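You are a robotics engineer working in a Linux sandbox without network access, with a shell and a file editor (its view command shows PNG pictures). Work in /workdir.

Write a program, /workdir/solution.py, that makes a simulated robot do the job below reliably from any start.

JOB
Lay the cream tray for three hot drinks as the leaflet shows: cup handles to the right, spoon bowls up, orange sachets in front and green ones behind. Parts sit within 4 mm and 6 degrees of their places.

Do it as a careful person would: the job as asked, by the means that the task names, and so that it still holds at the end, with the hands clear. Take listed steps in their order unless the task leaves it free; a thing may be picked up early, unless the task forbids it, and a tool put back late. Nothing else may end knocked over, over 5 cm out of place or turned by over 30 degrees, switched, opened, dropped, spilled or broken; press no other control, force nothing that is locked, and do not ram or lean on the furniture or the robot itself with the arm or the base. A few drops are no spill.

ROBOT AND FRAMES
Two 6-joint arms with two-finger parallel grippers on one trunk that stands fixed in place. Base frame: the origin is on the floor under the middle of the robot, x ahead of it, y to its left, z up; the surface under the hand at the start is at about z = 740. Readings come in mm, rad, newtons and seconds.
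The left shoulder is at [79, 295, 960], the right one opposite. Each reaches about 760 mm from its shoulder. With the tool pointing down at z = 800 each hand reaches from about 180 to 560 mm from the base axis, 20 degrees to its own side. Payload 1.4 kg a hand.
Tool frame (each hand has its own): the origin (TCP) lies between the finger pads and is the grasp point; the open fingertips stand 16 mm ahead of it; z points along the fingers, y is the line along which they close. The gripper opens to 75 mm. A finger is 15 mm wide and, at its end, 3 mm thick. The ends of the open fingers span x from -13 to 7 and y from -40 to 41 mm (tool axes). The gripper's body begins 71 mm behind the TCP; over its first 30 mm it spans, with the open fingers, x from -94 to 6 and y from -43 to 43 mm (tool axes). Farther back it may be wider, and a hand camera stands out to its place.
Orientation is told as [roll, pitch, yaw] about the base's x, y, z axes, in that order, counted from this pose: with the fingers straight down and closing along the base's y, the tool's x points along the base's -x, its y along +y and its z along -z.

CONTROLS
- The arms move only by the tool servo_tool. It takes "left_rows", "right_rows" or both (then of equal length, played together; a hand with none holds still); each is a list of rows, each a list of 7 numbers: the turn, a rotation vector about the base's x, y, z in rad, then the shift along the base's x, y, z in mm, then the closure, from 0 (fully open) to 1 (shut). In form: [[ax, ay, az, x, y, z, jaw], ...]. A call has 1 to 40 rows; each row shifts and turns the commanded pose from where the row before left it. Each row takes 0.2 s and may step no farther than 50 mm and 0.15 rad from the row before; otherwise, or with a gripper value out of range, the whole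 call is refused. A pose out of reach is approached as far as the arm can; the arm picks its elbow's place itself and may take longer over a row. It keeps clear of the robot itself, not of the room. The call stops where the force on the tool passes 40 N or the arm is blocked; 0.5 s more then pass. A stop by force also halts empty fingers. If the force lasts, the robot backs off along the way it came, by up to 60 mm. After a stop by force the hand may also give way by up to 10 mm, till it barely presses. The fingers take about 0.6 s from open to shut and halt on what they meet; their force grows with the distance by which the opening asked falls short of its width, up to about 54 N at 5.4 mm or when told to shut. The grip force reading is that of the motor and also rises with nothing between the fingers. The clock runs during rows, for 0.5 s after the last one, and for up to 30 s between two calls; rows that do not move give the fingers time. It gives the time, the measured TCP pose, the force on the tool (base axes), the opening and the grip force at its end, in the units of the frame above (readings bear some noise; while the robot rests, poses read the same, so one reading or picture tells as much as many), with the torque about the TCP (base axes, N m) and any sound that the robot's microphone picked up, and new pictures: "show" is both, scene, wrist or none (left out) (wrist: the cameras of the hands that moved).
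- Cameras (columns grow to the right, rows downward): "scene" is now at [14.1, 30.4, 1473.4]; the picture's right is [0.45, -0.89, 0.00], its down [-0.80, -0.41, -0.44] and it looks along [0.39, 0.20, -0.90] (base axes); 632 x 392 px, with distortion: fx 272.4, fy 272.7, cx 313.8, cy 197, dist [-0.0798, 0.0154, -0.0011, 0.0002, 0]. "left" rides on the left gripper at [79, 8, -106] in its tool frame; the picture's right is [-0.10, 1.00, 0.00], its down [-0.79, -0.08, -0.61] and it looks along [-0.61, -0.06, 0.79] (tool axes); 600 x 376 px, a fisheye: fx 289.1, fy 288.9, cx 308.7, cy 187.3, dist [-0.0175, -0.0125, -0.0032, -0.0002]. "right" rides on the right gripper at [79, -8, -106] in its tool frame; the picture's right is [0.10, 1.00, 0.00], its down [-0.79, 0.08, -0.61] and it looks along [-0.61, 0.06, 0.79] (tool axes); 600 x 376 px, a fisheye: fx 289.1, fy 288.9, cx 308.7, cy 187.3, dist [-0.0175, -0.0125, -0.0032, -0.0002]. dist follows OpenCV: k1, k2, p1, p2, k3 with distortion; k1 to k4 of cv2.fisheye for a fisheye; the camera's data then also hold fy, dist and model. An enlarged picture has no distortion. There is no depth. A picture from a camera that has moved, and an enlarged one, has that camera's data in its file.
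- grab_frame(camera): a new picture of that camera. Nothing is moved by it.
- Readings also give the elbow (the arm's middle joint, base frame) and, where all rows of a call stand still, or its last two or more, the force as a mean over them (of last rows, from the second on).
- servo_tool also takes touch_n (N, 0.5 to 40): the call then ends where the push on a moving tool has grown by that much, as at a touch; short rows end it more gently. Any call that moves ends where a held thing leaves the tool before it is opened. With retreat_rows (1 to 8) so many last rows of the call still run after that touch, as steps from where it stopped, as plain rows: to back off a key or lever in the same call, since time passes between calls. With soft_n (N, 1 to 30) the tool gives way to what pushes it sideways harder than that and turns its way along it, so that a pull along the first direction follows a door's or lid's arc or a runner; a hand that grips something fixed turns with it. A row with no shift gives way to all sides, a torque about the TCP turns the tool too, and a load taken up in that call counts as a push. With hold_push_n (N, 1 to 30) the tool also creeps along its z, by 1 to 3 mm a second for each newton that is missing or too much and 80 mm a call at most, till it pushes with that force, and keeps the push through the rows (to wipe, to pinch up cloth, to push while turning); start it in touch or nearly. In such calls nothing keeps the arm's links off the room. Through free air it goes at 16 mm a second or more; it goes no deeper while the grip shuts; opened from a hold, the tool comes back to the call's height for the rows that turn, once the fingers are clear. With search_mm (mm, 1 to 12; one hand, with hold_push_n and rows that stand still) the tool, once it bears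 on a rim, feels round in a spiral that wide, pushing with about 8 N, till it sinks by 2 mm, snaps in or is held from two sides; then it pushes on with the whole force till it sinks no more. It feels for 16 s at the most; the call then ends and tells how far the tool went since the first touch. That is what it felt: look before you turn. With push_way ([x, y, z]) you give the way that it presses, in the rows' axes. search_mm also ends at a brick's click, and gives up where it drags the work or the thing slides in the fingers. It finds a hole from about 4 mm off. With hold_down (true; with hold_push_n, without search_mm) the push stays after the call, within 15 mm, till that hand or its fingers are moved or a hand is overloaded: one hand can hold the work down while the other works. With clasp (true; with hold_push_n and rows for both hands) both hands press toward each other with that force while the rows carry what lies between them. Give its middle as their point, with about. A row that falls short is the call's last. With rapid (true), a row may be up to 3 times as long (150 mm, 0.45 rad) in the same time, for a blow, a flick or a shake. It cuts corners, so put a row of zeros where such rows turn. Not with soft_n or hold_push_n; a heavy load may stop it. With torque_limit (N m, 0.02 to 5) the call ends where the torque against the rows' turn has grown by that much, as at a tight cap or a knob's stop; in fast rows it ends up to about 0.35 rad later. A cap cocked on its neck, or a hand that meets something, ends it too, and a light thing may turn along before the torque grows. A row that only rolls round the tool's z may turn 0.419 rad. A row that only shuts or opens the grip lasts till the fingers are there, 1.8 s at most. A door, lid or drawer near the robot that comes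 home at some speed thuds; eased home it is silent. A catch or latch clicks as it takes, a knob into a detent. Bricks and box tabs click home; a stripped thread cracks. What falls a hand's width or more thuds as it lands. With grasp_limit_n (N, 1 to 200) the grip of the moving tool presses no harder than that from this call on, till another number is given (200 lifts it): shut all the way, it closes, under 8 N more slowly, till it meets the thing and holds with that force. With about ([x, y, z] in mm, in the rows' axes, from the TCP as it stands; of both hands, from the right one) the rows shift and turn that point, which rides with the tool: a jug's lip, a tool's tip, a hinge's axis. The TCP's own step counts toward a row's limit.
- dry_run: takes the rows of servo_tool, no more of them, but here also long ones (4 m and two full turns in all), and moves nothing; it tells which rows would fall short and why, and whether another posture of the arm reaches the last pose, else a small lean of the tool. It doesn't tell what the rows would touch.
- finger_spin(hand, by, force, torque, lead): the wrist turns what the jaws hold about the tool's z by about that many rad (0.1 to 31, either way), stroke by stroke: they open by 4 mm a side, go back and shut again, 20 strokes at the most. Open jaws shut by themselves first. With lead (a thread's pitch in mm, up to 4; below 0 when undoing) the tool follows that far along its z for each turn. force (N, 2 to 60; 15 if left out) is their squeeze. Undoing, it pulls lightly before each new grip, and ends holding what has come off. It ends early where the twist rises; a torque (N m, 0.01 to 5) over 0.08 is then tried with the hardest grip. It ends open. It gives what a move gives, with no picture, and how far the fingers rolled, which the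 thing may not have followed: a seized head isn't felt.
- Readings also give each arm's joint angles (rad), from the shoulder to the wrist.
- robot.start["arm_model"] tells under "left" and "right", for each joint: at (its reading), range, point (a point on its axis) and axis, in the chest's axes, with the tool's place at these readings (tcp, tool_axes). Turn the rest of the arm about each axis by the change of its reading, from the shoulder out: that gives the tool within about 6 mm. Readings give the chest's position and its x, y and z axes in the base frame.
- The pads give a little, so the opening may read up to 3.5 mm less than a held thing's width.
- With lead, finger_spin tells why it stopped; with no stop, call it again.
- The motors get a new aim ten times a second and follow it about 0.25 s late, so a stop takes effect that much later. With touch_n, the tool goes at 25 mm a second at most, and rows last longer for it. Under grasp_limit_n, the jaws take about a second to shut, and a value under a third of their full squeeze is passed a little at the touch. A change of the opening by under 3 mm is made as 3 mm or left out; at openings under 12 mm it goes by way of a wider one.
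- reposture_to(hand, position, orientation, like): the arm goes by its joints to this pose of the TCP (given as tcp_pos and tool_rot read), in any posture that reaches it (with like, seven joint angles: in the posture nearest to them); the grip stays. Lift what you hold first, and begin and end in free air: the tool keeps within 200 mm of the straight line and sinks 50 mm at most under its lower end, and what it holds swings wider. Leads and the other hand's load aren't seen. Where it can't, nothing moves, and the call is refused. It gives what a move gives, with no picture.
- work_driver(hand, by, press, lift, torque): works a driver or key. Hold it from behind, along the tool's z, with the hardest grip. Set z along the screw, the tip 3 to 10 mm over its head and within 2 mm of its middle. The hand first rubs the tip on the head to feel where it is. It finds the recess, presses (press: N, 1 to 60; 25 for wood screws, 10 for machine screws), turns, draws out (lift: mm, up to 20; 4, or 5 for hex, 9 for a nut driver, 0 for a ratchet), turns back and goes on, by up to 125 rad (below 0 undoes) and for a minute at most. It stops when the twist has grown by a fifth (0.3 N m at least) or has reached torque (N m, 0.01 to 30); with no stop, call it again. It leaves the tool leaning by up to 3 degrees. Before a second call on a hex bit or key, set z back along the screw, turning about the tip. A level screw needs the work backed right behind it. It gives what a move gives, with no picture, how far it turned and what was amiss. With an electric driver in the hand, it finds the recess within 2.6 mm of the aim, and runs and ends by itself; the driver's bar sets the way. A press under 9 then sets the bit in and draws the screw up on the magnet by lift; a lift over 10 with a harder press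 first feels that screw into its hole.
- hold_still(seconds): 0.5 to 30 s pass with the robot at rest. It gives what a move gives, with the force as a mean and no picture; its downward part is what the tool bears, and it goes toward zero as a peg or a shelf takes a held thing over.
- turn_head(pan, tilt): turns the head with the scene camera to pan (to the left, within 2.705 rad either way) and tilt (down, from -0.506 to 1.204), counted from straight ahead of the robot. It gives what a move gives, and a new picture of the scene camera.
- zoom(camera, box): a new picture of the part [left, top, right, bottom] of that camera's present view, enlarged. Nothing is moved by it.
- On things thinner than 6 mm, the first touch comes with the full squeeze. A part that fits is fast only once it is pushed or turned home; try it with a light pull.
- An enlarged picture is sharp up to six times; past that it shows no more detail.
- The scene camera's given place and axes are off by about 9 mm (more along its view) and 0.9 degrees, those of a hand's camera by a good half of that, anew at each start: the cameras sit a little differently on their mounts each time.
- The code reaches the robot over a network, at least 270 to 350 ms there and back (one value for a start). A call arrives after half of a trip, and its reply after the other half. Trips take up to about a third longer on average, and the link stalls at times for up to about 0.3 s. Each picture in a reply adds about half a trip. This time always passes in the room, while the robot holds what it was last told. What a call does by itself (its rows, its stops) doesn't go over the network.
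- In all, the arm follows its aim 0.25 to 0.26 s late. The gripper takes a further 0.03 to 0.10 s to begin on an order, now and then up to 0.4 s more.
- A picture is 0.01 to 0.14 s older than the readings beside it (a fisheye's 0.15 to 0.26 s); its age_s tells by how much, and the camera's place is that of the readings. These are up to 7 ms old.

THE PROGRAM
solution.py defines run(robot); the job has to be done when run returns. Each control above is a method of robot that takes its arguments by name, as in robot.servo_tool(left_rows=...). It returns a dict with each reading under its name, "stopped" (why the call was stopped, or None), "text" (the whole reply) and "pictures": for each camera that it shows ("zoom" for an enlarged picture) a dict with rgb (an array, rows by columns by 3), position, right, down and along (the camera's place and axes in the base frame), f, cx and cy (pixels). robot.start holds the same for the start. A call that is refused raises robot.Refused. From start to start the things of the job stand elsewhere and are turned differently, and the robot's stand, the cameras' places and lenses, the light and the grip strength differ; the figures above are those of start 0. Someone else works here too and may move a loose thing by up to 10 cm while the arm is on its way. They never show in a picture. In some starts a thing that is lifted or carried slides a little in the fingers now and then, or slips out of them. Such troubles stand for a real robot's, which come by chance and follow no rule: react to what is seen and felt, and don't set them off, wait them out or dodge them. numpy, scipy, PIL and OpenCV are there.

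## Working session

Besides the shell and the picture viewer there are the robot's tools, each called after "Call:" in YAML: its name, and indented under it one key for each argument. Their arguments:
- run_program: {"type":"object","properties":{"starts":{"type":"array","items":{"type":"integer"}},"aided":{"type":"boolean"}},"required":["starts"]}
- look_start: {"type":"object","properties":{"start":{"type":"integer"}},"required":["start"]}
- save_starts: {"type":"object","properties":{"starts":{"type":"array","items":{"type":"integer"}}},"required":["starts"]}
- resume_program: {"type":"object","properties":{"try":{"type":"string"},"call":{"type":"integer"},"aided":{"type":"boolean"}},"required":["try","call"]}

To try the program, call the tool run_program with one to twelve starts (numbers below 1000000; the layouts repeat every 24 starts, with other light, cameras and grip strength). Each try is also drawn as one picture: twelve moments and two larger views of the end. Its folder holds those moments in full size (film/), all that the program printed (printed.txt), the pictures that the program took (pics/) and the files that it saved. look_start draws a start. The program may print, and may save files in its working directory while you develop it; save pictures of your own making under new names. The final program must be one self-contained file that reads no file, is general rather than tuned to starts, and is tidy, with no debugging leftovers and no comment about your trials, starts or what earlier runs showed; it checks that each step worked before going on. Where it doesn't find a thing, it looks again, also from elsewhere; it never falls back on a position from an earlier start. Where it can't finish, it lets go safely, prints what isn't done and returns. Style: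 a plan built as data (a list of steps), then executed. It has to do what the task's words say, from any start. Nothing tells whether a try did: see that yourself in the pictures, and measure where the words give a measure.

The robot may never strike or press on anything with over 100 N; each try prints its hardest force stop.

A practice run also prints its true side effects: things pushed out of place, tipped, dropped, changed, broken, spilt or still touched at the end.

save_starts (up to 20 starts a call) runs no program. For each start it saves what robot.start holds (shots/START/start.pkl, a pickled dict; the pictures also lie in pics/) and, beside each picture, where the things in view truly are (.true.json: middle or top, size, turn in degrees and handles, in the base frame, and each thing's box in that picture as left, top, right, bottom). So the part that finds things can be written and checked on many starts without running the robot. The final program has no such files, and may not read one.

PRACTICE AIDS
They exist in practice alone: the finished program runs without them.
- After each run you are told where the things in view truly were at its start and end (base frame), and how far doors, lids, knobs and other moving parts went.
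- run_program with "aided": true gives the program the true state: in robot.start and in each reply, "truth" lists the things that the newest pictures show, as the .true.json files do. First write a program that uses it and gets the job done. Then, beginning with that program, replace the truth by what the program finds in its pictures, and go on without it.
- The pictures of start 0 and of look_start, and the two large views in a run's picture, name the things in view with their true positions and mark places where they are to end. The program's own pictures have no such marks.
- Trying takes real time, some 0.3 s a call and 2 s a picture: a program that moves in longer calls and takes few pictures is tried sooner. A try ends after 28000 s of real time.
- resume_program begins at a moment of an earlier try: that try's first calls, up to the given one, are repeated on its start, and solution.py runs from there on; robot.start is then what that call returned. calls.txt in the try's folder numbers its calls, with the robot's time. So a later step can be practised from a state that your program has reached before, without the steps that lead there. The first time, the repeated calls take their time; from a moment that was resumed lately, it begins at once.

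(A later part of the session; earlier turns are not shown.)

```bash
cd /workdir; sed -n 225,288p src/g_skills.py; cat src/d_shapes.py | head -330
```

```text
            self.take(arm, thing, inverse(thing.pose) @ arm.tool)
            for last in (False, False, False, True):
                self.watch(arm, near=thing.middle)
                target = place.nearest(thing.pose) @ inverse(arm.grip)
                miss = arm.miss(target, arm.grip[:3, 3])
                note("  turn", miss, arm.force, place)
                if last or norm(miss[:2]) < 0.8 and norm(miss[3:]) < 1.3:
                    break
                if norm(miss[3:]) > 1.0:
                    arm.step(target)
                arm.settle(target, arm.grip[:3, 3])
        self.leave(arm, place, style)

    def leave(self, arm, place, style):
        """Let go of the held thing at the place, and see how it stands."""
        thing = arm.held
        self.release(arm, style)
        place.receive(thing)
        self.watch(arm, [thing], both=True)
        place.seat(thing)
        note("placed", place, thing)

    def let_down(self, arm):
        """The last resort: lower the held thing until it bears on something, and let it go."""
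        thing = arm.held
        height = apply(thing.pose, thing.shape.skin)[:, 2].min() - TABLE
        with suppress(Trouble):
            arm.follow([shift(z=-height) @ arm.command], 5, touch_n=12)
        if arm.held:
            self.release(arm)

    def release(self, arm, style=None):
        """Open the fingers and back them off: straight, if the arm reaches."""
        shape, start = arm.held.shape, raised(arm.tool, arm.held.shape.rise)
        arm.held = None
        arm.open_to(shape.gap, shape.rise)
        straight = [distance for distance in shape.depth + np.arange(4, HOVER + 1, 4)
                    if strain(arm.angles(backed_off(shape.way_out, start, distance, shape.styles[0]))) < 5]
        style = shape.styles[0] if straight or not style else style
        arm.creep(lambda distance: backed_off(shape.way_out, start, distance, style), 0,
                  max(straight, default=shape.depth + HOVER), 9)
        note("  released", max(straight, default=0) - shape.depth)

    def withdraw(self, arm, shape):
        """Get the hand, with what it holds, out of a tight spot."""
        arm.play_rows([])
        if arm.parked:
            return
        if not arm.held and arm.width < shape.gap - 2:
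            arm.open_to(shape.gap)
        start, distances, options = arm.tool, np.arange(0, 111, 5.0), []

        def target(distance, style):
            if arm.held:
                return lifted(start, apply(start, arm.grip[:3, 3]), distance, style)
            return backed_off(shape.way_out, start, distance, style)
        for i, style in enumerate(shape.styles[:2]):
            tools = np.array([target(distance, style) for distance in distances])
            gaps = self.planner.gauge(arm)(tools)
            usable = np.isfinite(strain(arm.angles(tools))) & (gaps > min(gaps[0], 0) - 6 - 20 * bool(arm.held))
            merits = np.minimum(gaps, 15) - np.abs(distances - 50) / 20 - i
            options += [(merits[k], distances[k], i) for k in range(len(distances)) if usable[1:k + 1].all()]
        _, distance, i = max(options)
        arm.creep(lambda d: target(d, shape.styles[i]), 0, distance, 10, gain=(0.3, 0.3, 0))

# ------------------------------------------------------------------ shapes
# Each shape has its origin under the middle of its foot, with z up.

TABLE, MAT = 740.0, 749.0
FINGERTIP = 15.5


@dataclass(eq=False)
class Solid:
    """A box, or a cylinder about its z axis."""
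    frame: np.ndarray
    half: np.ndarray
    round: bool = False

    def moved(self, T):
        return Solid(T @ self.frame, self.half, self.round)

    def distance(self, points):
        p = np.abs(apply(inverse(self.frame), points))
        d = p - self.half
        if self.round:
            d = np.stack([np.hypot(p[..., 0], p[..., 1]) - self.half[0], d[..., 2]], -1)
        return np.linalg.norm(np.maximum(d, 0), axis=-1) + np.minimum(d.max(-1), 0)

    def hides(self, points, eye, margin=0.0):
        local, half = inverse(self.frame), self.half + margin
        p = apply(local, points)
        d = apply(local, eye) - p + 1e-7
        near, far = np.sort([(-half - p) / d, (half - p) / d], axis=0)
        near, far = near.max(-1), far.min(-1)
        if self.round:
            length = (d[:, :2] ** 2).sum(1)
            middle = -(p * d)[:, :2].sum(1) / length
            chord = np.sqrt(np.maximum(middle ** 2 - ((p[:, :2] ** 2).sum(1) - half[0] ** 2) / length, 0))
            near, far = np.maximum(near, middle - chord), np.minimum(far, middle + chord)
        return (far > near) & (far > 0) & (near < 1)

    def skin(self):
        """Points all over the surface."""
        axes = [np.linspace(-h, h, int(h / 7) + 2) for h in self.half]
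        if self.round:
            points = np.vstack([circle(self.half[0], z, int(self.half[0] / 2) + 6)[0] for z in axes[2]])
        else:
            points = np.array(list(product(*axes)))
        return apply(self.frame, points)


def block(x, y, half_x, half_y, bottom, top):
    return Solid(shift(x, y, (bottom + top) / 2), np.array([half_x, half_y, (top - bottom) / 2]))


def drum(radius, bottom, top, x=0.0, y=0.0):
    return Solid(shift(x, y, (bottom + top) / 2), np.array([radius, radius, (top - bottom) / 2]), True)


def facing(eye, at, normal):
    """Cosine between a surface's normal and the way to the eye."""
    return (unit(eye - at) * normal).sum(-1)


def circle(radius, z, count):
    """Points, tangents and radial directions of a level circle."""
    a = np.linspace(0, 2 * np.pi, count, endpoint=False)
    radial = np.c_[np.cos(a), np.sin(a), np.zeros(count)]
    return radius * radial + z * Z, radial[:, [1, 0, 2]] * [-1, 1, 0], radial


def ring(radius, z, way, kind, weight=1.0, count=40):
    at, along, radial = circle(radius, z, count)
    return Edges.of(at, along, way * radial, kind, weight)


def segment(a, b, out, kind, weight=1.0, count=8):
    a, b = np.asarray(a, float), np.asarray(b, float)
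    return Edges.of(a + ((np.arange(count) + 0.5) / count)[:, None] * (b - a), unit(b - a), out, kind, weight)


def rectangle(centre, half, z):
    """The four sides of a level rectangle: both ends, the outward direction and the half length."""
    for out, along, a, b in ((X, Y, *half), (-X, Y, *half), (Y, X, *half[::-1]), (-Y, X, *half[::-1])):
        middle = np.array([*centre, z]) + out * a
        yield middle - along * b, middle + along * b, out, b


def turned_outline(profile, eye, kind, count=48):
    """The silhouette of a convex turned body, whose profile (radius, z) runs from bottom to top."""
    profile = np.array(profile, float)
    slopes = [(0, -1)] + [unit([dz, -dr]) for dr, dz in np.diff(profile, axis=0)] + [(0, 1)]
    parts = []
    for (radius, z), below, above in zip(profile, slopes, slopes[1:]):
        at, along, radial = circle(radius, z, count)
        first, second = (n[0] * radial + n[1] * Z for n in (below, above))
        parts.append(Edges.of(at, along, unit(first + second), kind)[facing(eye, at, first) * facing(eye, at, second) < 0])
    for (r0, z0), (r1, z1) in zip(profile, profile[1:]):
        cosine = (r0 + (r1 - r0) / (z1 - z0) * (eye[2] - z0)) / max(norm(eye[:2]), 1e-6)
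        for way in (1, -1) if abs(cosine) < 1 else ():
            angle = np.arctan2(eye[1], eye[0]) + way * np.arccos(cosine)
            out = np.array([np.cos(angle), np.sin(angle), 0])
            steps = int((z1 - z0) / 5 * np.sqrt(1 - unit(eye - z0 * Z)[2] ** 2)) + 1
            parts.append(segment(r0 * out + z0 * Z, r1 * out + z1 * Z, out, kind, 1, steps))
    return Edges.join(parts)


def hull_outline(points, eye, kind, spacing):
    """The silhouette of the convex hull of these points."""
    sight = unit(points.mean(0) - eye)
    plane = np.linalg.svd(sight[None])[2][1:]
    flat = (points - eye) @ plane.T / ((points - eye) @ sight)[:, None] * norm(points.mean(0) - eye)
    order = cv2.convexHull(flat.astype(np.float32), returnPoints=False).ravel()
    order = np.r_[order, order[0]]
    marks = np.r_[0, np.cumsum(np.linalg.norm(np.diff(flat[order], axis=0), axis=1))]
    s = np.linspace(0, marks[-1], int(marks[-1] / spacing) + 4, endpoint=False)
    at, before, after = (np.array([np.interp(s + d, marks[:-1], c, period=marks[-1]) for c in points[order[:-1]].T]).T
                         for d in (0, -0.5, 0.5))
    out = unit(np.cross(after - before, sight))
    return Edges.of(at, unit(after - before), out * np.sign((out * (at - points.mean(0))).sum(1, keepdims=True)), kind)


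def near_side(edges, eye):
    return edges[facing(eye, edges.at, unit(edges.at * [1, 1, 0])) > 0.1]


def from_above(edges, eye):
    """The edges of a mouth tell nothing to an eye that sees it edge on."""
    return edges[facing(eye, edges.at, Z) > 0.2]


def band_outline(inner, outer, bottom, top, eye, kind, count=32):
    """The outer and inner silhouettes of a low ring."""
    parts = []
    for radius, way in ((outer, 1), (inner, -1)):
        at, along, radial = circle(radius, bottom, count)
        away = facing(eye, at, way * radial) < 0
        parts.append(Edges.of(at + np.outer(away, Z) * (top - bottom), along, way * radial, kind, np.where(away, 1, .5)))
    return Edges.join(parts)


def block_outline(half, bottom, top, eye, kind):
    """The top edges of a block, and the lower and upright ones of its silhouette."""
    parts = []
    for a, b, out, length in rectangle((0, 0), half, top):
        parts.append(segment(a, b, out, kind, 1, int(length / 5)))
        if facing(eye, a, out) > 0.1:
            parts.append(segment(a + (bottom - top) * Z, b + (bottom - top) * Z, out, kind, 0.3, int(length / 10)))
    for sx, sy in product((1, -1), repeat=2):
        corner = np.array([sx * half[0], sy * half[1], 0])
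        if facing(eye, corner, sx * X) * facing(eye, corner, sy * Y) < 0:
            parts.append(segment(corner, corner + top * Z, unit([sx, sy, 0]), kind, 1, 5))
    return Edges.join(parts)


def slot_places(x, y):
    """The six slots of a sachet rack, from the front to the back, left before right."""
    return [(x + 27.0 * row, y + 35.0 * column) for row in (-1, 0, 1) for column in (1, -1)]


def slot_edges(x, y, half, z, kind):
    return Edges.join([segment(a, b, -out, kind, 1, 7 if length > 20 else 2) for centre in slot_places(x, y)
                       for a, b, out, length in rectangle(centre, half, z)])


def pinch(azimuth, lean):
    """A tool that closes level. Its camera looks toward the azimuth, and its fingers lean that way."""
    return turn(Z, azimuth) @ turn(Y, -lean) @ DOWN


def tip_at(point, tool):
    """The tool, so turned, with the middle between its fingertips at the point."""
    return pose(point) @ tool @ shift(z=-FINGERTIP)


def rim_grasps(inner, outer, height, depth, flare, leans):
    """Grasps with one finger on each side of a round wall, which flares outward by so many degrees."""
    corners = np.array([(-46, 0, -31), (-15, 0, 3), (-5.5, 0, FINGERTIP), (6.5, 0, FINGERTIP), (6.5, 0, -31)])
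    finger, grasps = np.vstack([np.linspace(a, b, 50) for a, b in zip(corners, corners[1:])]), []
    for way, lean in product((90, -90), leans):
        outline = apply(pinch(0, lean), finger)
        lowest = outline[:, 2].min()
        deep = next(d for d in np.arange(depth, 0, -0.5) if np.ptp(outline[outline[:, 2] < lowest + d, 0]) < 28)
        chord = outline[outline[:, 2] < lowest + deep, 0]
        radius = (outer + np.sqrt(inner ** 2 - np.ptp(chord) ** 2 / 4)) / 2
        wall = shift(radius, 0, height) @ turn(Y, flare) @ turn(Z, way)
        grasps.append(wall @ shift(-(chord.min() + chord.max()) / 2, 0, -deep - lowest) @ pinch(0, lean))
    return grasps


def all_round(grasps):
    return [turn(Z, azimuth) @ grasp for grasp in grasps for azimuth in range(0, 360, 15)]


@dataclass
class Style:
    """A way of lifting a thing: how far it leans toward the robot at these heights, to spare the arm's reach."""
    heights: tuple = (0,)
    leans: tuple = (0,)
    cost: float = 0.0

    def lean(self, height=0.0):
        return np.interp(height, self.heights, self.leans)


class Shape:
    solids = []
    grasps = []             # tool poses in its frame
    width, gap, squeeze = 0.0, 0.0, 0.0         # where it is gripped; how far the fingers open; newtons
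    depth = 0.0             # how far the fingers go along it
    lift = 35.0             # how far it has to be lifted to be clear of all that stands round it
    wall = 0.0              # how far a thing that stands in it has to be lifted at least
    rise = 0.0              # how far the hand goes up as it lets go, to keep its lower finger clear
    styles = [Style()]      # the ways of lifting it
    slant = 0.0             # how far its foot is set forward for each degree that it leans in its place
    awkwardness = 0.0       # the cost of each grasp as such
    play = (1.0, 0.5, 1.2, 0.8, 1.2, 1.0)       # how far it may shift and turn in the fingers, in tool axes
    period = 0.0            # the turn after which it looks the same again; 0 if it is round
    rests = [[shift(z=-3)], [shift(z=-5) @ turn(axis, 15) for axis in (X, -X, Y, -Y)]]    # looked for in these, in turn
    samples = 50            # how many edge points that takes
    tips = True             # whether it is small enough to stand tilted on the mat's edge
    flat = False            # whether it is thin: it lies flat between the fingers, and may lean where it stands
    slim = False            # whether it can pass from hand to hand
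    adjustable = False      # whether it can be set right where it stands, without being lifted
    twists = (0,)           # the angles by which the closing fingers can turn it where it stands
    drift = (0.4, 0.4, 0.3, 0.2, 0.2, 0.8)      # how far a fitted pose is still doubted at the next look
    settling = (2, 2, 0.3, 0.7, 0.7, 8)         # how far it may have moved in its place
    wobbles = []            # the turns there, if any, that a fit would not find by itself

    def __init__(self):
        self.skin = np.vstack([solid.skin() for solid in self.solids])
        self.middle = (self.skin.min(0) + self.skin.max(0)) / 2 * Z
        self.grasps = np.array(self.grasps)
        self.radius = np.linalg.norm(self.skin - self.middle, axis=1).max()

    def body(self, eye, colour):
        raise NotImplementedError

    def way_out(self, tools):
        """The direction in which the open fingers leave these grasps: upward, as far as that lies in their plane."""
        closing = tools[..., :3, 1]
        return unit(Z - closing * closing[..., 2:])

    def way_in(self, tools):
        """The direction from which they come."""
        return self.way_out(tools)

    def turnable(self, grasps):
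        """Which of these grasps can twist it."""
        return np.zeros(len(grasps), bool)

    def marks(self, eye, colour):
        """The edges that tell the turn of a round body."""
        return None

    def edges(self, eye, colour):
        return Edges.join([part for part in (self.body(eye, colour), self.marks(eye, colour)) if part is not None])


class Furniture(Shape):
    """The large things that stand level and are not carried."""
    rests = [[turn(Z, yaw) for yaw in yaws] for yaws in ((-5, 0, 5), (-20, -15, -10, 10, 15, 20))]
    period, tips, drift = 180.0, False, (0.5, 0.5, 0.2, 0.05, 0.05, 0.3)


class Tray(Furniture):
    FLOOR = 4.6
    SAUCER_RINGS = {"red": (-61.7, 128.0), "green": (-61.7, 0.0), "blue": (-61.7, -128.0)}
    HOLDER_RING = (72.3, 148.7)
    JAR_RINGS = {"white": (75.3, -92.15), "yellow": (75.3, -158.15)}
    RINGS = ([(*at, 32.5, 35.5, 2.1) for at in SAUCER_RINGS.values()] + [(*HOLDER_RING, 37.6, 40.2, 6.2)]
             + [(*at, 28.6, 31.4, 6.1) for at in JAR_RINGS.values()])
    RACK, RACK_HALF, RACK_TOP = (72.3, 21.0), (43.8, 71.9), 38.0
    rests, samples = [[turn(Z, yaw) for yaw in yaws] for yaws in ((-3, 0, 3), (-12, -9, -6, 6, 9, 12))], 90

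    def __init__(self):
        self.rack = block(*self.RACK, *self.RACK_HALF, 0, self.RACK_TOP)
        self.solids = ([self.rack, block(0, 0, 129.6, 199.8, -5, self.FLOOR - 1)]
                       + [block(127.1 * s, 0, 2.5, 199.8, 0, 19.7) for s in (1, -1)]
                       + [block(0, 197.3 * s, 129.6, 2.5, 0, 19.7) for s in (1, -1)]
                       + [drum(outer, 0, self.FLOOR + height, x, y) for x, y, _, outer, height in self.RINGS])
        super().__init__()

    def body(self, eye, colour):
        parts = [slot_edges(*self.RACK, (7.55, 32.5), self.RACK_TOP, BRIGHT)]
        for x, y, inner, outer, height in self.RINGS:
            parts.append(band_outline(inner, outer, self.FLOOR, self.FLOOR + height, eye - [x, y, 0], DARK).moved(shift(x, y)))
        for a, b, out, _ in rectangle(self.RACK, self.RACK_HALF, self.RACK_TOP):
            front = facing(eye, a, out) > 0
            drop = (self.FLOOR - self.RACK_TOP) * Z * front
            parts.append(segment(a + drop, b + drop, out, DARK, .5 if front else 1, 16))
        for a, b, out, _ in rectangle((0, 0), (127.6, 197.8), 17.7):
            rim = segment(0.93 * a + 0.07 * b, 0.07 * a + 0.93 * b, out, BRIGHT, 0.7, 30)
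            bulge = unit(np.cross(rim.along, eye - rim.at))
            rim.at = rim.at + 2.0 * bulge * np.sign(bulge @ out)[:, None]
            parts.append(rim[facing(eye, rim.at, out) < 0.05])
        edges = Edges.join(parts)
        return edges[~self.rack.hides(edges.at, eye, -0.5)]


class SachetBox(Furniture):
    FLOOR, TOP = 4.0, 37.8
    solids = [block(0, 0, 44.1, 71.8, 0, TOP)]

    def body(self, eye, colour):
        return Edges.join([block_outline((44.1, 71.8), 1.8, self.TOP, eye, colour),
                           slot_edges(0, 0, (7.94, 32.65), self.TOP, ANY)])


class FullSachetBox(SachetBox):
    """The box as it looks with all six sachets in it."""
    samples = 90

    def body(self, eye, colour):
        places = [shift(x, y, self.FLOOR) for x, y in slot_places(0, 0)]
        edges = Edges.join([super().body(eye, colour)]
                           + [SACHET.body(apply(inverse(T), eye), ANY).moved(T) for T in places])
        blocks = self.solids + [SACHET.solids[0].moved(T) for T in places]
        return edges[~np.any([solid.hides(edges.at + 6 * unit(eye - edges.at), eye) for solid in blocks], axis=0)]


class SpoonStand(Furniture):
    FLOOR, TOP, HOLES = 4.0, 45.5, (-42.0, 0.0, 42.0)
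    solids = [block(0, 0, 60.2, 16.9, 0, TOP)]

    def body(self, eye, colour):
        return Edges.join([block_outline((60.2, 16.9), 0.5, self.TOP, eye, ANY)]
                          + [ring(5.55, self.TOP, 1, DARK, 1, 10).moved(shift(x)) for x in self.HOLES])


class Leaflet(Furniture):
    SHEET = turn(Y, 28)
    solids = [block(12, 0, 16, 213, 0, 300).moved(SHEET), block(85, 0, 70, 213, 0, 100)]
```

```bash
cd /workdir; cat src/d_shapes.py | tail -n +331; cat src/c_view.py
```

```text
    rests = [[upright(0, 0, TABLE - MAT, yaw) for yaw in range(-21, 22, 3)]]

    def body(self, eye, colour):
        sides = [segment(a, b, out, BRIGHT if out[0] else ANY, 1, 20)
                 for a, b, out, _ in rectangle((148.5, 0), (148.5, 210), 0)]
        return Edges.join(sides).moved(self.SHEET @ turn(Y, -90))


class Sachet(Shape):
    HEIGHT = 82.0
    solids = [block(0, 0, 3.5, 30, 0, HEIGHT)]
    grasps = [turn(Z, way) @ shift(offset, 0, height) @ pinch(0, lean) for way in (90, -90)
              for lean in range(-60, 71, 5) for offset, height in ((0, 69), (-11, 70), (11, 70), (-18, 72))]
    width, gap, squeeze, depth, lift = 7.0, 17.0, 10.0, 30.0, 92.0
    styles = [Style((54, 84), (0, 12)), Style((0, 30, 92), (0, 10, 14), 2), Style((0, 30, 92), (2.5, 12, 17), 4)]
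    awkwardness = np.array([(grasp[1, 3] / 14) ** 2 for grasp in grasps])
    play, drift = (1.5, 0.2, 1.5, 0.3, 2.0, 0.4), (0.4, 0.4, 0.1, 0.2, 0.4, 0.4)
    period, flat, adjustable, slant = 180.0, True, True, -0.4
    settling, wobbles = (2, 2, 0.3, 0.7, 2, 3), [turn(Y, 4), turn(Y, -4)]

    def body(self, eye, colour):
        face, openness = np.sign(eye[0]) * 3.0, abs(unit(eye - 49 * Z)[0])
        parts = [segment((0, -28, 82.5), (0, 28, 82.5), Z, colour, 1, 14), segment((0, -28, 0), (0, 28, 0), -Z, ANY, 0.5, 10)]
        z = np.arange(2.0, 82.0, 4.0)
        for s in (1, -1):
            at = np.c_[0 * z, s * (27.8 + 2.2 * (z / 41 - 1) ** 2), z]
            parts.append(Edges.of(at, Z, s * Y, np.where(z > 49, colour, ANY), np.where(z > 49, 1, 0.5)))
        parts += [segment((face, -16, 49.3), (face, 16, 49.3), -Z, colour, 0.5, 8),
                  ring(9.5, 0, 1, colour, 0.5, 12).moved(shift(face, 0, 36.3) @ turn(Y, 90))]
        return Edges.join(parts)[:None if openness > 0.25 else 0]       # edge on, its bulge hides its seams


class Spoon(Shape):
    """The hollow of its bowl faces along -x."""
    HEIGHT = 122.0
    BOWL = np.vstack([(x, 0, 105) + circle(size, 0, 32)[0][:, [2, 0, 1]] * (0, 11.5, 17)
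                      for x, size in ((-2.3, 1), (-1.2, 1), (1.0, 0.72), (2.4, 0.3))])
    HANDLE = np.array([(x, s * y, z) for x, s in product((-1.6, 1.6), (1, -1))
                       for y, z in ((2.0, 0), (4.0, 2), (4.8, 6), (4.5, 40), (2.7, 89))])
    solids = [block(0, 0, 2, 5, 0, 88), block(0, 0, 3, 11.5, 88, HEIGHT)]
    width, gap, squeeze, depth, lift = 5.0, 16.0, 15.0, 22.0, 52.0
    styles = [Style((54, 84), (0, 7)), Style((0, 22, 50, 82), (0, 3, 7, 11), 2),
              Style((0, 22, 50, 82), (1.1, 4.5, 8.5, 13), 5), Style((0, 22, 50, 82), (2.5, 6, 10, 15), 8)]
    play, drift = (1.5, 0.5, 1.5, 1.0, 3.0, 2.0), (0.4, 0.4, 0.1, 0.6, 0.6, 2.0)
    period, flat, slim, adjustable, slant, twists = 360.0, True, True, True, 0.2, (0, 15, -15, 30, -30)
    settling = (0.7, 0.7, 0.3, 2, 2, 1.2)
    wobbles = [turn(axis, 3.5) for axis in (X, -X, Y, -Y)] + [turn(Y, 7), turn(Y, -7)]

    def __init__(self):
        def grasps(ways, heights, leans):
            return [turn(Z, way) @ tip_at((8 * np.sin(lean * DEG), 0, height - 8 * np.cos(lean * DEG)), pinch(0, lean))
                    for way, height, lean in product(ways, heights, leans)]
        hand = hand_spheres(3.2, 0)
        on_handle = grasps((90, -90, 0, 180), (58, 66, 74), (-105, -90, -75, -60, -50, -40, 75, 90, 105))
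        self.grasps = grasps((90, -90), [106], range(-90, 91, 10)) + [
            grasp for grasp in on_handle if (cdist(self.BOWL, apply(grasp, hand[:, :3])) - hand[:, 3]).min() > 3]
        super().__init__()

    def way_out(self, tools):
        return -tools[..., :3, 2]

    def turnable(self, grasps):
        return (np.abs(grasps[:, 0, 1]) > 0.9) & (grasps[:, 2, 3] < 88)

    def body(self, eye, colour):
        bowl, handle = hull_outline(self.BOWL, eye, ANY, 3.0), hull_outline(self.HANDLE, eye, ANY, 4.0)
        behind_bowl = block(0, 0, 2.3, 9, 89, 120).hides(handle.at, eye)
        return Edges.join([bowl[bowl.at[:, 2] > 89], handle[(handle.at[:, 2] < 87) & ~behind_bowl]])


class Holder(Shape):
    FLOOR, HEIGHT, TUBE_TOP = 3.0, 72.0, 55.8
    TUBES = [turn(Z, azimuth) @ shift(19.0) for azimuth in (0, -120, 120)]
    solids = [drum(36, 0, HEIGHT)]
    grasps = all_round(rim_grasps(32.8, 36, HEIGHT, 12, 0, range(-40, 71, 10)))
    width, gap, squeeze, depth, wall = 5.5, 18.0, 25.0, 13.0, 82.0
    period, drift, wobbles = 120.0, (0.4, 0.4, 0.3, 0.2, 0.2, 2.0), [turn(Z, 8), turn(Z, -8)]

    def body(self, eye, colour):
        outer, inner = turned_outline([(36, 68), (36, 72)], eye, DARK), band_outline(32.8, 36, 68, 72, eye, DARK, 48)[48:]
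        return Edges.join([near_side(ring(35.2, 1, 1, colour), eye), turned_outline([(35.3, 1), (35.3, 10)], eye, colour, 0),
                           turned_outline([(35.0, 10), (35.0, 66)], eye, colour, 0), outer[outer.at[:, 2] > 71],
                           from_above(inner, eye)])

    def marks(self, eye, colour):
        parts = []
        for tube in self.TUBES:
            near = apply(inverse(tube), eye)
            parts += [part.moved(tube) for part in (
                ring(9.4, self.TUBE_TOP, 1, ANY, 1, 28), near_side(ring(8.4, self.TUBE_TOP, -1, BRIGHT, 1, 28), near),
                turned_outline([(9.4, 30), (9.4, self.TUBE_TOP)], near, DARK, 0))]
        edges = Edges.join(parts)
        mouth = edges.at + (eye - edges.at) * (self.HEIGHT - edges.at[:, 2:]) / (eye[2] - edges.at[:, 2:])
        behind = [drum(9.0, 0, self.TUBE_TOP - 0.5).moved(tube).hides(edges.at, eye) for tube in self.TUBES]
        return edges[(np.hypot(mouth[:, 0], mouth[:, 1]) < 32) & ~np.any(behind, axis=0)]


class FullHolder(Holder):
    """With spoons in it there is no room at its rim: the fingers come from the side and span it."""
    grasps = all_round([shift(z=69) @ pinch(0, lean) @ shift(3) for lean in range(0, 51, 10)])
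    width, gap, squeeze, depth = 72.0, FULL_OPENING, 15.0, 34.0
    play, adjustable = (1.0, 1.0, 1.0, 1.0, 1.0, 1.0), True

    def way_in(self, tools):
        return unit(np.cross(Z, tools[..., :3, 1]) + 0.35 * Z)


class Jar(Shape):
    HEIGHT = 50.5
    solids = [drum(27.15, 0, HEIGHT)]
    grasps = all_round(rim_grasps(23.4, 27.15, HEIGHT, 13, 0, range(-50, 61, 10)))
    width, gap, squeeze, depth = 6.0, 18.0, 30.0, 14.0

    def body(self, eye, colour):
        mouth = Edges.join([near_side(ring(27.0, self.HEIGHT, 1, BRIGHT), eye), ring(23.4, self.HEIGHT, -1, BRIGHT)])
        return Edges.join([turned_outline([(26.8, 1), (27.0, self.HEIGHT)], eye, colour), from_above(mouth, eye)])


class Lid(Shape):
    SEAT, HEIGHT = 6.7, 31.0
    solids = [drum(28.5, 0, 14), drum(8, 14, HEIGHT)]
    grasps = all_round([tip_at((5 * np.sin(lean * DEG), 0, 17 + 5 * abs(np.sin(lean * DEG))), pinch(0, lean))
                        for lean in range(-20, 41, 10)])
    width, gap, squeeze, depth = 16.0, 32.0, 15.0, 15.0

    def body(self, eye, colour):
        disc = ring(27.2, 9.8, 1, colour, 1, 48)
        disc.kind = np.where(facing(eye, disc.at, disc.out) > 0.3, BRIGHT, colour)
        return Edges.join([disc[~self.solids[1].hides(disc.at, eye, 1)], ring(6, 31, 1, ANY, 0.3, 12),
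                           turned_outline([(8, 17), (8, 28)], eye, ANY, 0)])


class Saucer(Shape):
    WELL, HEIGHT = 4.7, 20.4
    solids = [drum(54.6, 12, HEIGHT), drum(45, 0, 12)]
    grasps = all_round([shift(54.6, 0, 19.4) @ turn(Y, 55) @ turn(Z, way) @ tip_at((-2.5 + 0.17 * lean, 0, -14 + 0.08 * lean), pinch(0, lean))
                        for way in (90, -90) for lean in (0, 12, 24)])
    width, gap, squeeze, depth, rise = 3.0, 12.5, 30.0, 14.0, 5.0

    def body(self, eye, colour):
        return turned_outline([(30, 1), (54.6, 18.9), (54.6, self.HEIGHT)], eye, colour, 72)


class Cup(Shape):
    HEIGHT = 52.7
    PROFILE = [(19.5, 0), (25, 8), (29.6, 15), (32.5, 25), (34.6, 38), (36.08, HEIGHT)]
    HANDLE = np.array([(36, 0, 44), (42, 0, 45.2), (48, 0, 45), (52.5, 0, 42.7), (55, 0, 39), (55.3, 0, 34.5), (54, 0, 30),
                       (47, 0, 25.5), (40, 0, 22.3), (34, 0, 19.8)], float)
    solids = [drum(36.1, 20, HEIGHT), drum(32, 0, 20), block(46, 0, 13, 3.5, 18, 49)]
    grasps = [grasp for grasp in all_round(rim_grasps(32.6, 36.1, HEIGHT, 17, 5, range(-10, 51, 10))) if grasp[0, 3] < 18]
    width, gap, squeeze, depth = 5.5, 20.0, 30.0, 18.0
    period, wobbles = 360.0, [turn(Z, 8), turn(Z, -8)]

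    def body(self, eye, colour):
        mouth = ring(32.56, self.HEIGHT, -1, colour, 1, 48)
        return Edges.join([turned_outline(self.PROFILE, eye, colour), from_above(mouth, eye)])

    def marks(self, eye, colour):
        at = np.vstack([self.HANDLE[:-1] + share * np.diff(self.HANDLE, axis=0) for share in (0.25, 0.75)])
        along = unit(np.vstack([np.diff(self.HANDLE, axis=0)] * 2))
        out = unit(np.cross(along, eye - at))
        edges = Edges.join([Edges.of(at + 3.5 * way * out, along, way * out, ANY) for way in (1, -1)])
        return edges[~drum(36.5, 15, self.HEIGHT).hides(edges.at, eye)]


class Fingers(Shape):
    """The outline of both fingers as the hand's camera sees it, in the tool frame."""

    def __init__(self, width):
        self.width = width

    def body(self, eye, colour):
        parts = []
        for s in (1, -1):
            def edge(a, b, out, count):
                return segment(*([x, s * (self.width / 2 + y), z] for x, y, z in (a, b)), out, DARK, 1, count)
            parts += [edge((6, 2.96, 13), (6, 7.5, -12.4), s * Y, 14), edge((6, 7.5, -12.4), (6, 23.4, -50.6), s * Y, 20),
                      edge((6, 23.4, -53), (6, 23.4, -63), s * Y, 5), edge((6, .8, 14.3), (6, 2, 14.3), Z, 3)]
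            if self.width > 35:
                parts += [edge((5, .23, 15), (-5, .23, 15), -s * Y, 5), edge((-6, .23, 14), (-15, -.1, 3), -s * Y, 6),
                          edge((-15, -.1, 3), (-46, 2, -31), -s * Y, 14)]
        return Edges.join(parts)


TRAY, BOX, FULL_BOX, STAND, LEAFLET = Tray(), SachetBox(), FullSachetBox(), SpoonStand(), Leaflet()
SACHET, SPOON, HOLDER, JAR, LID, SAUCER, CUP = Sachet(), Spoon(), Holder(), Jar(), Lid(), Saucer(), Cup()
FULL_HOLDER = FullHolder()


# ------------------------------------------------------------------ pictures and edge fitting

class View:
    """One picture with its lens, the pose of its camera, and the arm that carries the camera, if one does."""

    def __init__(self, picture, camera=None, arm=None):
        self.rgb = np.asarray(picture["rgb"], np.float32)
        self.height, self.width = self.rgb.shape[:2]
        axes = np.array([picture["right"], picture["down"], picture["along"]], float).T
        self.pose = pose(picture["position"], Rotation.from_matrix(axes).as_matrix()) if camera is None else camera
        self.arm, self.gradients = arm, {}
        self.focal = np.array([picture["f"], picture.get("fy", picture["f"])], float)
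        self.centre = np.array([picture["cx"], picture["cy"]], float) - 0.5
        self.fisheye = picture.get("model") == "fisheye"
        self.dist = np.asarray(picture.get("dist", np.zeros(5)), float)

    def project(self, P):
        """Camera coordinates to pixels; what lies out of the lens's field gets far-off pixels."""
        k, xy, z = self.dist, P[..., :2], P[..., 2:]
        if self.fisheye:
            r = np.maximum(np.hypot(xy[..., :1], xy[..., 1:]), 1e-9)
            t = np.minimum(np.arctan2(r, z), 1.5)
            t2 = t * t
            xy = xy / r * t * (1 + t2 * (k[0] + t2 * (k[1] + t2 * (k[2] + t2 * k[3]))))
        else:
            xy = xy / np.maximum(z, 1.0)
        if k.any() and not self.fisheye:
            r2 = np.minimum((xy * xy).sum(-1, keepdims=True), 3.0)
            x, y = xy[..., :1], xy[..., 1:]
            skew = np.concatenate([2 * k[2] * x * y + k[3] * (r2 + 2 * x * x),
                                   k[2] * (r2 + 2 * y * y) + 2 * k[3] * x * y], -1)
            xy = xy * (1 + r2 * (k[0] + r2 * k[1])) + skew
        return xy * self.focal + self.centre

    def pixels(self, points):
        return self.project(apply(inverse(self.pose), points))

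    def rays(self, pixels):
        """Pixels to unit directions in camera coordinates."""
        pixels = np.asarray(pixels, float)
        guess = (pixels - self.centre) / self.focal
        for _ in range(12):
            r = np.maximum(np.linalg.norm(guess, axis=-1, keepdims=True), 1e-9)
            d = (np.concatenate([guess / r * np.sin(r), np.cos(r)], -1) if self.fisheye
                 else np.concatenate([guess, np.ones_like(r)], -1))
            guess = guess + (pixels - self.project(100 * d)) / self.focal
        return unit(d)

    def sample(self, pixels, image=None):
        uv = np.asarray(pixels, np.float32)
        flat = uv.reshape(-1, 2)
        padded = np.pad(flat, ((0, -len(flat) % 256), (0, 0))).reshape(-1, 256, 2)
        out = cv2.remap(self.rgb if image is None else image, padded, None, cv2.INTER_LINEAR,
                        borderMode=cv2.BORDER_REPLICATE)
        return out.reshape(-1, *out.shape[2:])[:len(flat)].reshape(*uv.shape[:-1], *out.shape[2:])

    def gradient(self, kind, blur):
        """For each pixel the way in which an edge of this kind would face outward; its length tends to 1."""
        if (kind, blur) not in self.gradients:
            image = cv2.GaussianBlur(self.rgb, (0, 0), blur) + 10
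            light = image.sum(-1, keepdims=True)
            if kind in (ANY, WHITE):
                planes = np.log(image) / 2
            elif kind in (DARK, BLACK, BRIGHT):
                planes = np.log(light) / (-2 if kind == BRIGHT else 2)
            else:
                planes = -(image @ HUES[kind])[..., None] / light
            g = np.stack(np.gradient(planes, axis=(1, 0)), -1) * 3 * blur
            length = np.linalg.norm(g, axis=-1, keepdims=True)
            strongest = length.argmax(2)[:, :, None]
            self.gradients[kind, blur] = np.take_along_axis(g / (0.05 + length), strongest, 2)[:, :, 0].astype(np.float32)
        return self.gradients[kind, blur]

    def shows(self, pixels, border=3):
        u, v = pixels[..., 0], pixels[..., 1]
        inside = (u >= border) & (u < self.width - border) & (v >= border) & (v < self.height - border)
        return inside & (np.hypot(u - self.centre[0], v - self.centre[1]) < self.focal[0]) if self.fisheye else inside


# What changes across an edge, from its inner to its outer side: anything, the brightness, or the thing's colour.
ANY, DARK, BRIGHT, WHITE, BLACK, RED, GREEN, BLUE, YELLOW, ORANGE, PURPLE = range(11)
COLOURS = {"white": WHITE, "black": BLACK, "red": RED, "green": GREEN, "blue": BLUE, "yellow": YELLOW,
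           "orange": ORANGE, "purple": PURPLE}
HUES = np.array([[0, 0, 0]] * 5 + [[1, -.5, -.5], [-.35, 1, -.65], [-.9, -.1, 1], [.75, .25, -1], [1, -.15, -.85],
                                   [.15, -1, .85]], np.float32)


def colour_share(rgb, kind):
    """The share of these samples, which are scaled so that white is about 1, that show the colour."""
    light = rgb.mean(-1)
    chroma = (rgb - light[..., None]) / (3 * light[..., None] + 0.15)
    strength = np.linalg.norm(chroma, axis=-1)
    if kind == WHITE:
        return np.mean((strength < 0.06) & (light > 0.2), -1)
    if kind == BLACK:
        return np.mean((strength < 0.06) & (light < 0.33), -1)
    return np.mean((strength > 0.05) & (chroma @ unit(HUES[kind]) > 0.85 * strength), -1)


@dataclass
class Edges:
    """Points on a model's edges, with their tangents, outward directions, kinds and weights."""
    at: np.ndarray
    along: np.ndarray
    out: np.ndarray
    kind: np.ndarray
    weight: np.ndarray

    @staticmethod
    def of(at, along, out, kind, weight=1.0):
        n = len(at)
        return Edges(at, np.broadcast_to(along, (n, 3)), np.broadcast_to(out, (n, 3)),
                     np.broadcast_to(kind, n), np.broadcast_to(weight, n).astype(float))

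    @staticmethod
    def join(parts):
        return Edges(*(np.concatenate([getattr(p, name) for p in parts]) for name in Edges.__annotations__))

    def __len__(self):
        return len(self.at)

    def __getitem__(self, chosen):
        return Edges(*(getattr(self, name)[chosen] for name in Edges.__annotations__))

    def thinned(self, count):
        return self[np.linspace(0, len(self) - 1, min(count, len(self))).astype(int)]

    def moved(self, T):
        R = T[:3, :3].T
        return Edges(apply(T, self.at), self.along @ R, self.out @ R, self.kind, self.weight)


def edge_pixels(view, edges):
    """Pixels and outward unit normals of edges given in the base frame."""
    uv = view.pixels(edges.at)
    tangent = unit(view.pixels(edges.at + 0.3 * edges.along) - uv)
    normal = tangent[:, ::-1] * [1, -1]
    side = ((view.pixels(edges.at + 0.3 * edges.out) - uv) * normal).sum(1)
    return uv, normal * np.where(side < 0, -1, 1)[:, None]


def edge_strength(inner, outer, kind):
    """How well the colours (edges, samples, 3) on the two sides suit each kind of edge; 0.1 is a plain one."""
    light_in, light_out = inner.sum(-1) + 30, outer.sum(-1) + 30
    hue, kind = HUES[kind][:, None], kind[:, None]
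    tint = (inner * hue).sum(-1) / light_in - (outer * hue).sum(-1) / light_out
    rise = (light_out - light_in) / (light_in + light_out)
    change = np.abs(outer - inner).sum(-1) / (light_in + light_out)
    return np.select([(kind == ANY) | (kind == WHITE), (kind == DARK) | (kind == BLACK), kind == BRIGHT],
                     [change, rise, -rise], tint + 0.2 * change)


def find_edges(view, uv, normal, kind, reach):
    """Offset along each normal of the likeliest edge within reach (pixels), and its strength."""
    step = 0.5
    count = int(np.ceil(reach / step)) + 3
    offsets = np.arange(-count, count + 1) * step
    line = uv[:, None] + offsets[:, None] * normal[:, None]
    across = normal[:, None, ::-1] * [1, -1]
    profile = sum(view.sample(line + s * across) for s in (-1.5, -.5, .5, 1.5)) / 4
    strength = edge_strength(profile[:, :-4], profile[:, 4:], kind)
    slope = np.linalg.norm(profile[:, 4:] - profile[:, :-4], axis=-1)
    offsets = offsets[2:-2]
    peak = (slope[:, 1:-1] >= slope[:, :-2]) & (slope[:, 1:-1] > slope[:, 2:])
    merit = np.sqrt(np.maximum(strength[:, 1:-1], 0)) * peak * np.exp(-0.5 * (offsets[1:-1] / reach) ** 2)
    best = merit.argmax(1) + 1
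    rows = np.arange(len(uv))
    a, b, c = slope[rows, best - 1], slope[rows, best], slope[rows, best + 1]
    fine = np.clip(0.5 * (a - c) / np.minimum(a - 2 * b + c, -1e-6), -.5, .5)
    return offsets[best] + fine * step, np.where(merit.max(1) > 0, strength[rows, best], 0)


def edge_merit(view, uv, normal, kind, blur):
    """How well edges would suit the picture at the pixels (edges, trials, 2): a change across and none along."""
    merit = np.zeros(uv.shape[:2])
    for k in np.unique(kind):
        g, n = view.sample(uv[kind == k], view.gradient(k, blur)), normal[kind == k, None]
        across = g[..., 0] * n[..., 0] + g[..., 1] * n[..., 1]
        along = g[..., 0] * n[..., 1] - g[..., 1] * n[..., 0]
        merit[kind == k] = (np.abs(across) if k in (ANY, WHITE) else across) - 0.8 * np.abs(along)
    return merit


def best_shift(view, edges, reach):
    """The shift in the picture, within reach (pixels), that brings the edges best onto the picture's."""
    if len(edges) < 8:
        return np.zeros(2)
    edges = edges.thinned(200)
    uv, normal = edge_pixels(view, edges)
    axis = np.arange(-reach, reach + 0.1, 1.5)
    shifts = np.stack(np.meshgrid(axis, axis), -1).reshape(-1, 2)
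    at = uv[:, None] + shifts
    merit = edges.weight @ (edge_merit(view, at, normal, edges.kind, 1.2) * view.shows(at, 0))
    return shifts[(merit * (1 - 0.15 * (shifts ** 2).sum(1) / reach ** 2)).argmax()]


@dataclass(eq=False)
class Fit:
    x: np.ndarray
    covariance: np.ndarray
    tally: dict

    def seen(self, thing):
        """How many edge points of the thing should be in view."""
        return self.tally[thing][1]

    def support(self, thing):
        """The share of them that the pictures bear out."""
        return self.tally[thing][0] / max(self.seen(thing), 10)


NEAR, WIDE, VERY_WIDE = (4, 2.5, 1.5), (9, 6, 4, 2.5, 1.5), (14, 12, 9, 6, 4, 2.5, 1.5)


def fit_edges(pairs, outline, assume, prior, reaches, start=None):
    """Find the parameters for which the things' outlines lie on the edges in the views.

    `pairs` are (view, thing); `outline(view, thing)` gives the visible edges in the thing's frame; `assume(x)` sets
    the poses of views and things for parameters x, whose prior has zero mean and this covariance.
    """
    stiffness = np.linalg.inv(prior)
    x = np.zeros(len(prior)) if start is None else np.array(start, float)
    for reach in reaches:
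        probes = []
        for step in 0.01 * np.eye(len(x)):
            assume(x + step)
            probes.append([inverse(view.pose) @ thing.pose for view, thing in pairs])
        assume(x)
        rows, gaps, weights, owners = [np.zeros((0, len(x)))], [[]], [[]], [[]]
        for i, (view, thing) in enumerate(pairs):
            edges = outline(view, thing)
            if len(edges):
                uv, normal = edge_pixels(view, edges.moved(thing.pose))
                gap, strength = find_edges(view, uv, normal, edges.kind, reach)
                moved = view.project(apply(np.array([probe[i] for probe in probes]), edges.at))
                rows.append(((moved - uv) * normal).sum(-1).T / 0.01)
                gaps.append(gap)
                weights.append(edges.weight * np.clip((strength - 0.012) / 0.05, 0, 1))
                owners.append(np.full(len(edges), i))
        J, gap, weight, owner = np.vstack(rows), *map(np.concatenate, (gaps, weights, owners))
        dx = np.zeros(len(x))
        for scale in reach * np.array([1, .7, .5, .35, .35]):
            w = weight / (1 + ((gap - J @ dx) / scale) ** 2) ** 2 / (1.0 + 0.25 * reach) ** 2
            information = J.T @ (J * w[:, None]) + stiffness
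            dx = np.linalg.solve(information, J.T @ (w * gap) - stiffness @ x)
        x = x + dx
    assume(x)
    good = (np.abs(gap - J @ dx) < 1.2) & (weight > 0.12)
    tally = {thing: np.zeros(2) for _, thing in pairs}
    for i, (_, thing) in enumerate(pairs):
        tally[thing] += good[owner == i].sum(), (owner == i).sum()
    return Fit(x, np.linalg.inv(information), tally)
```

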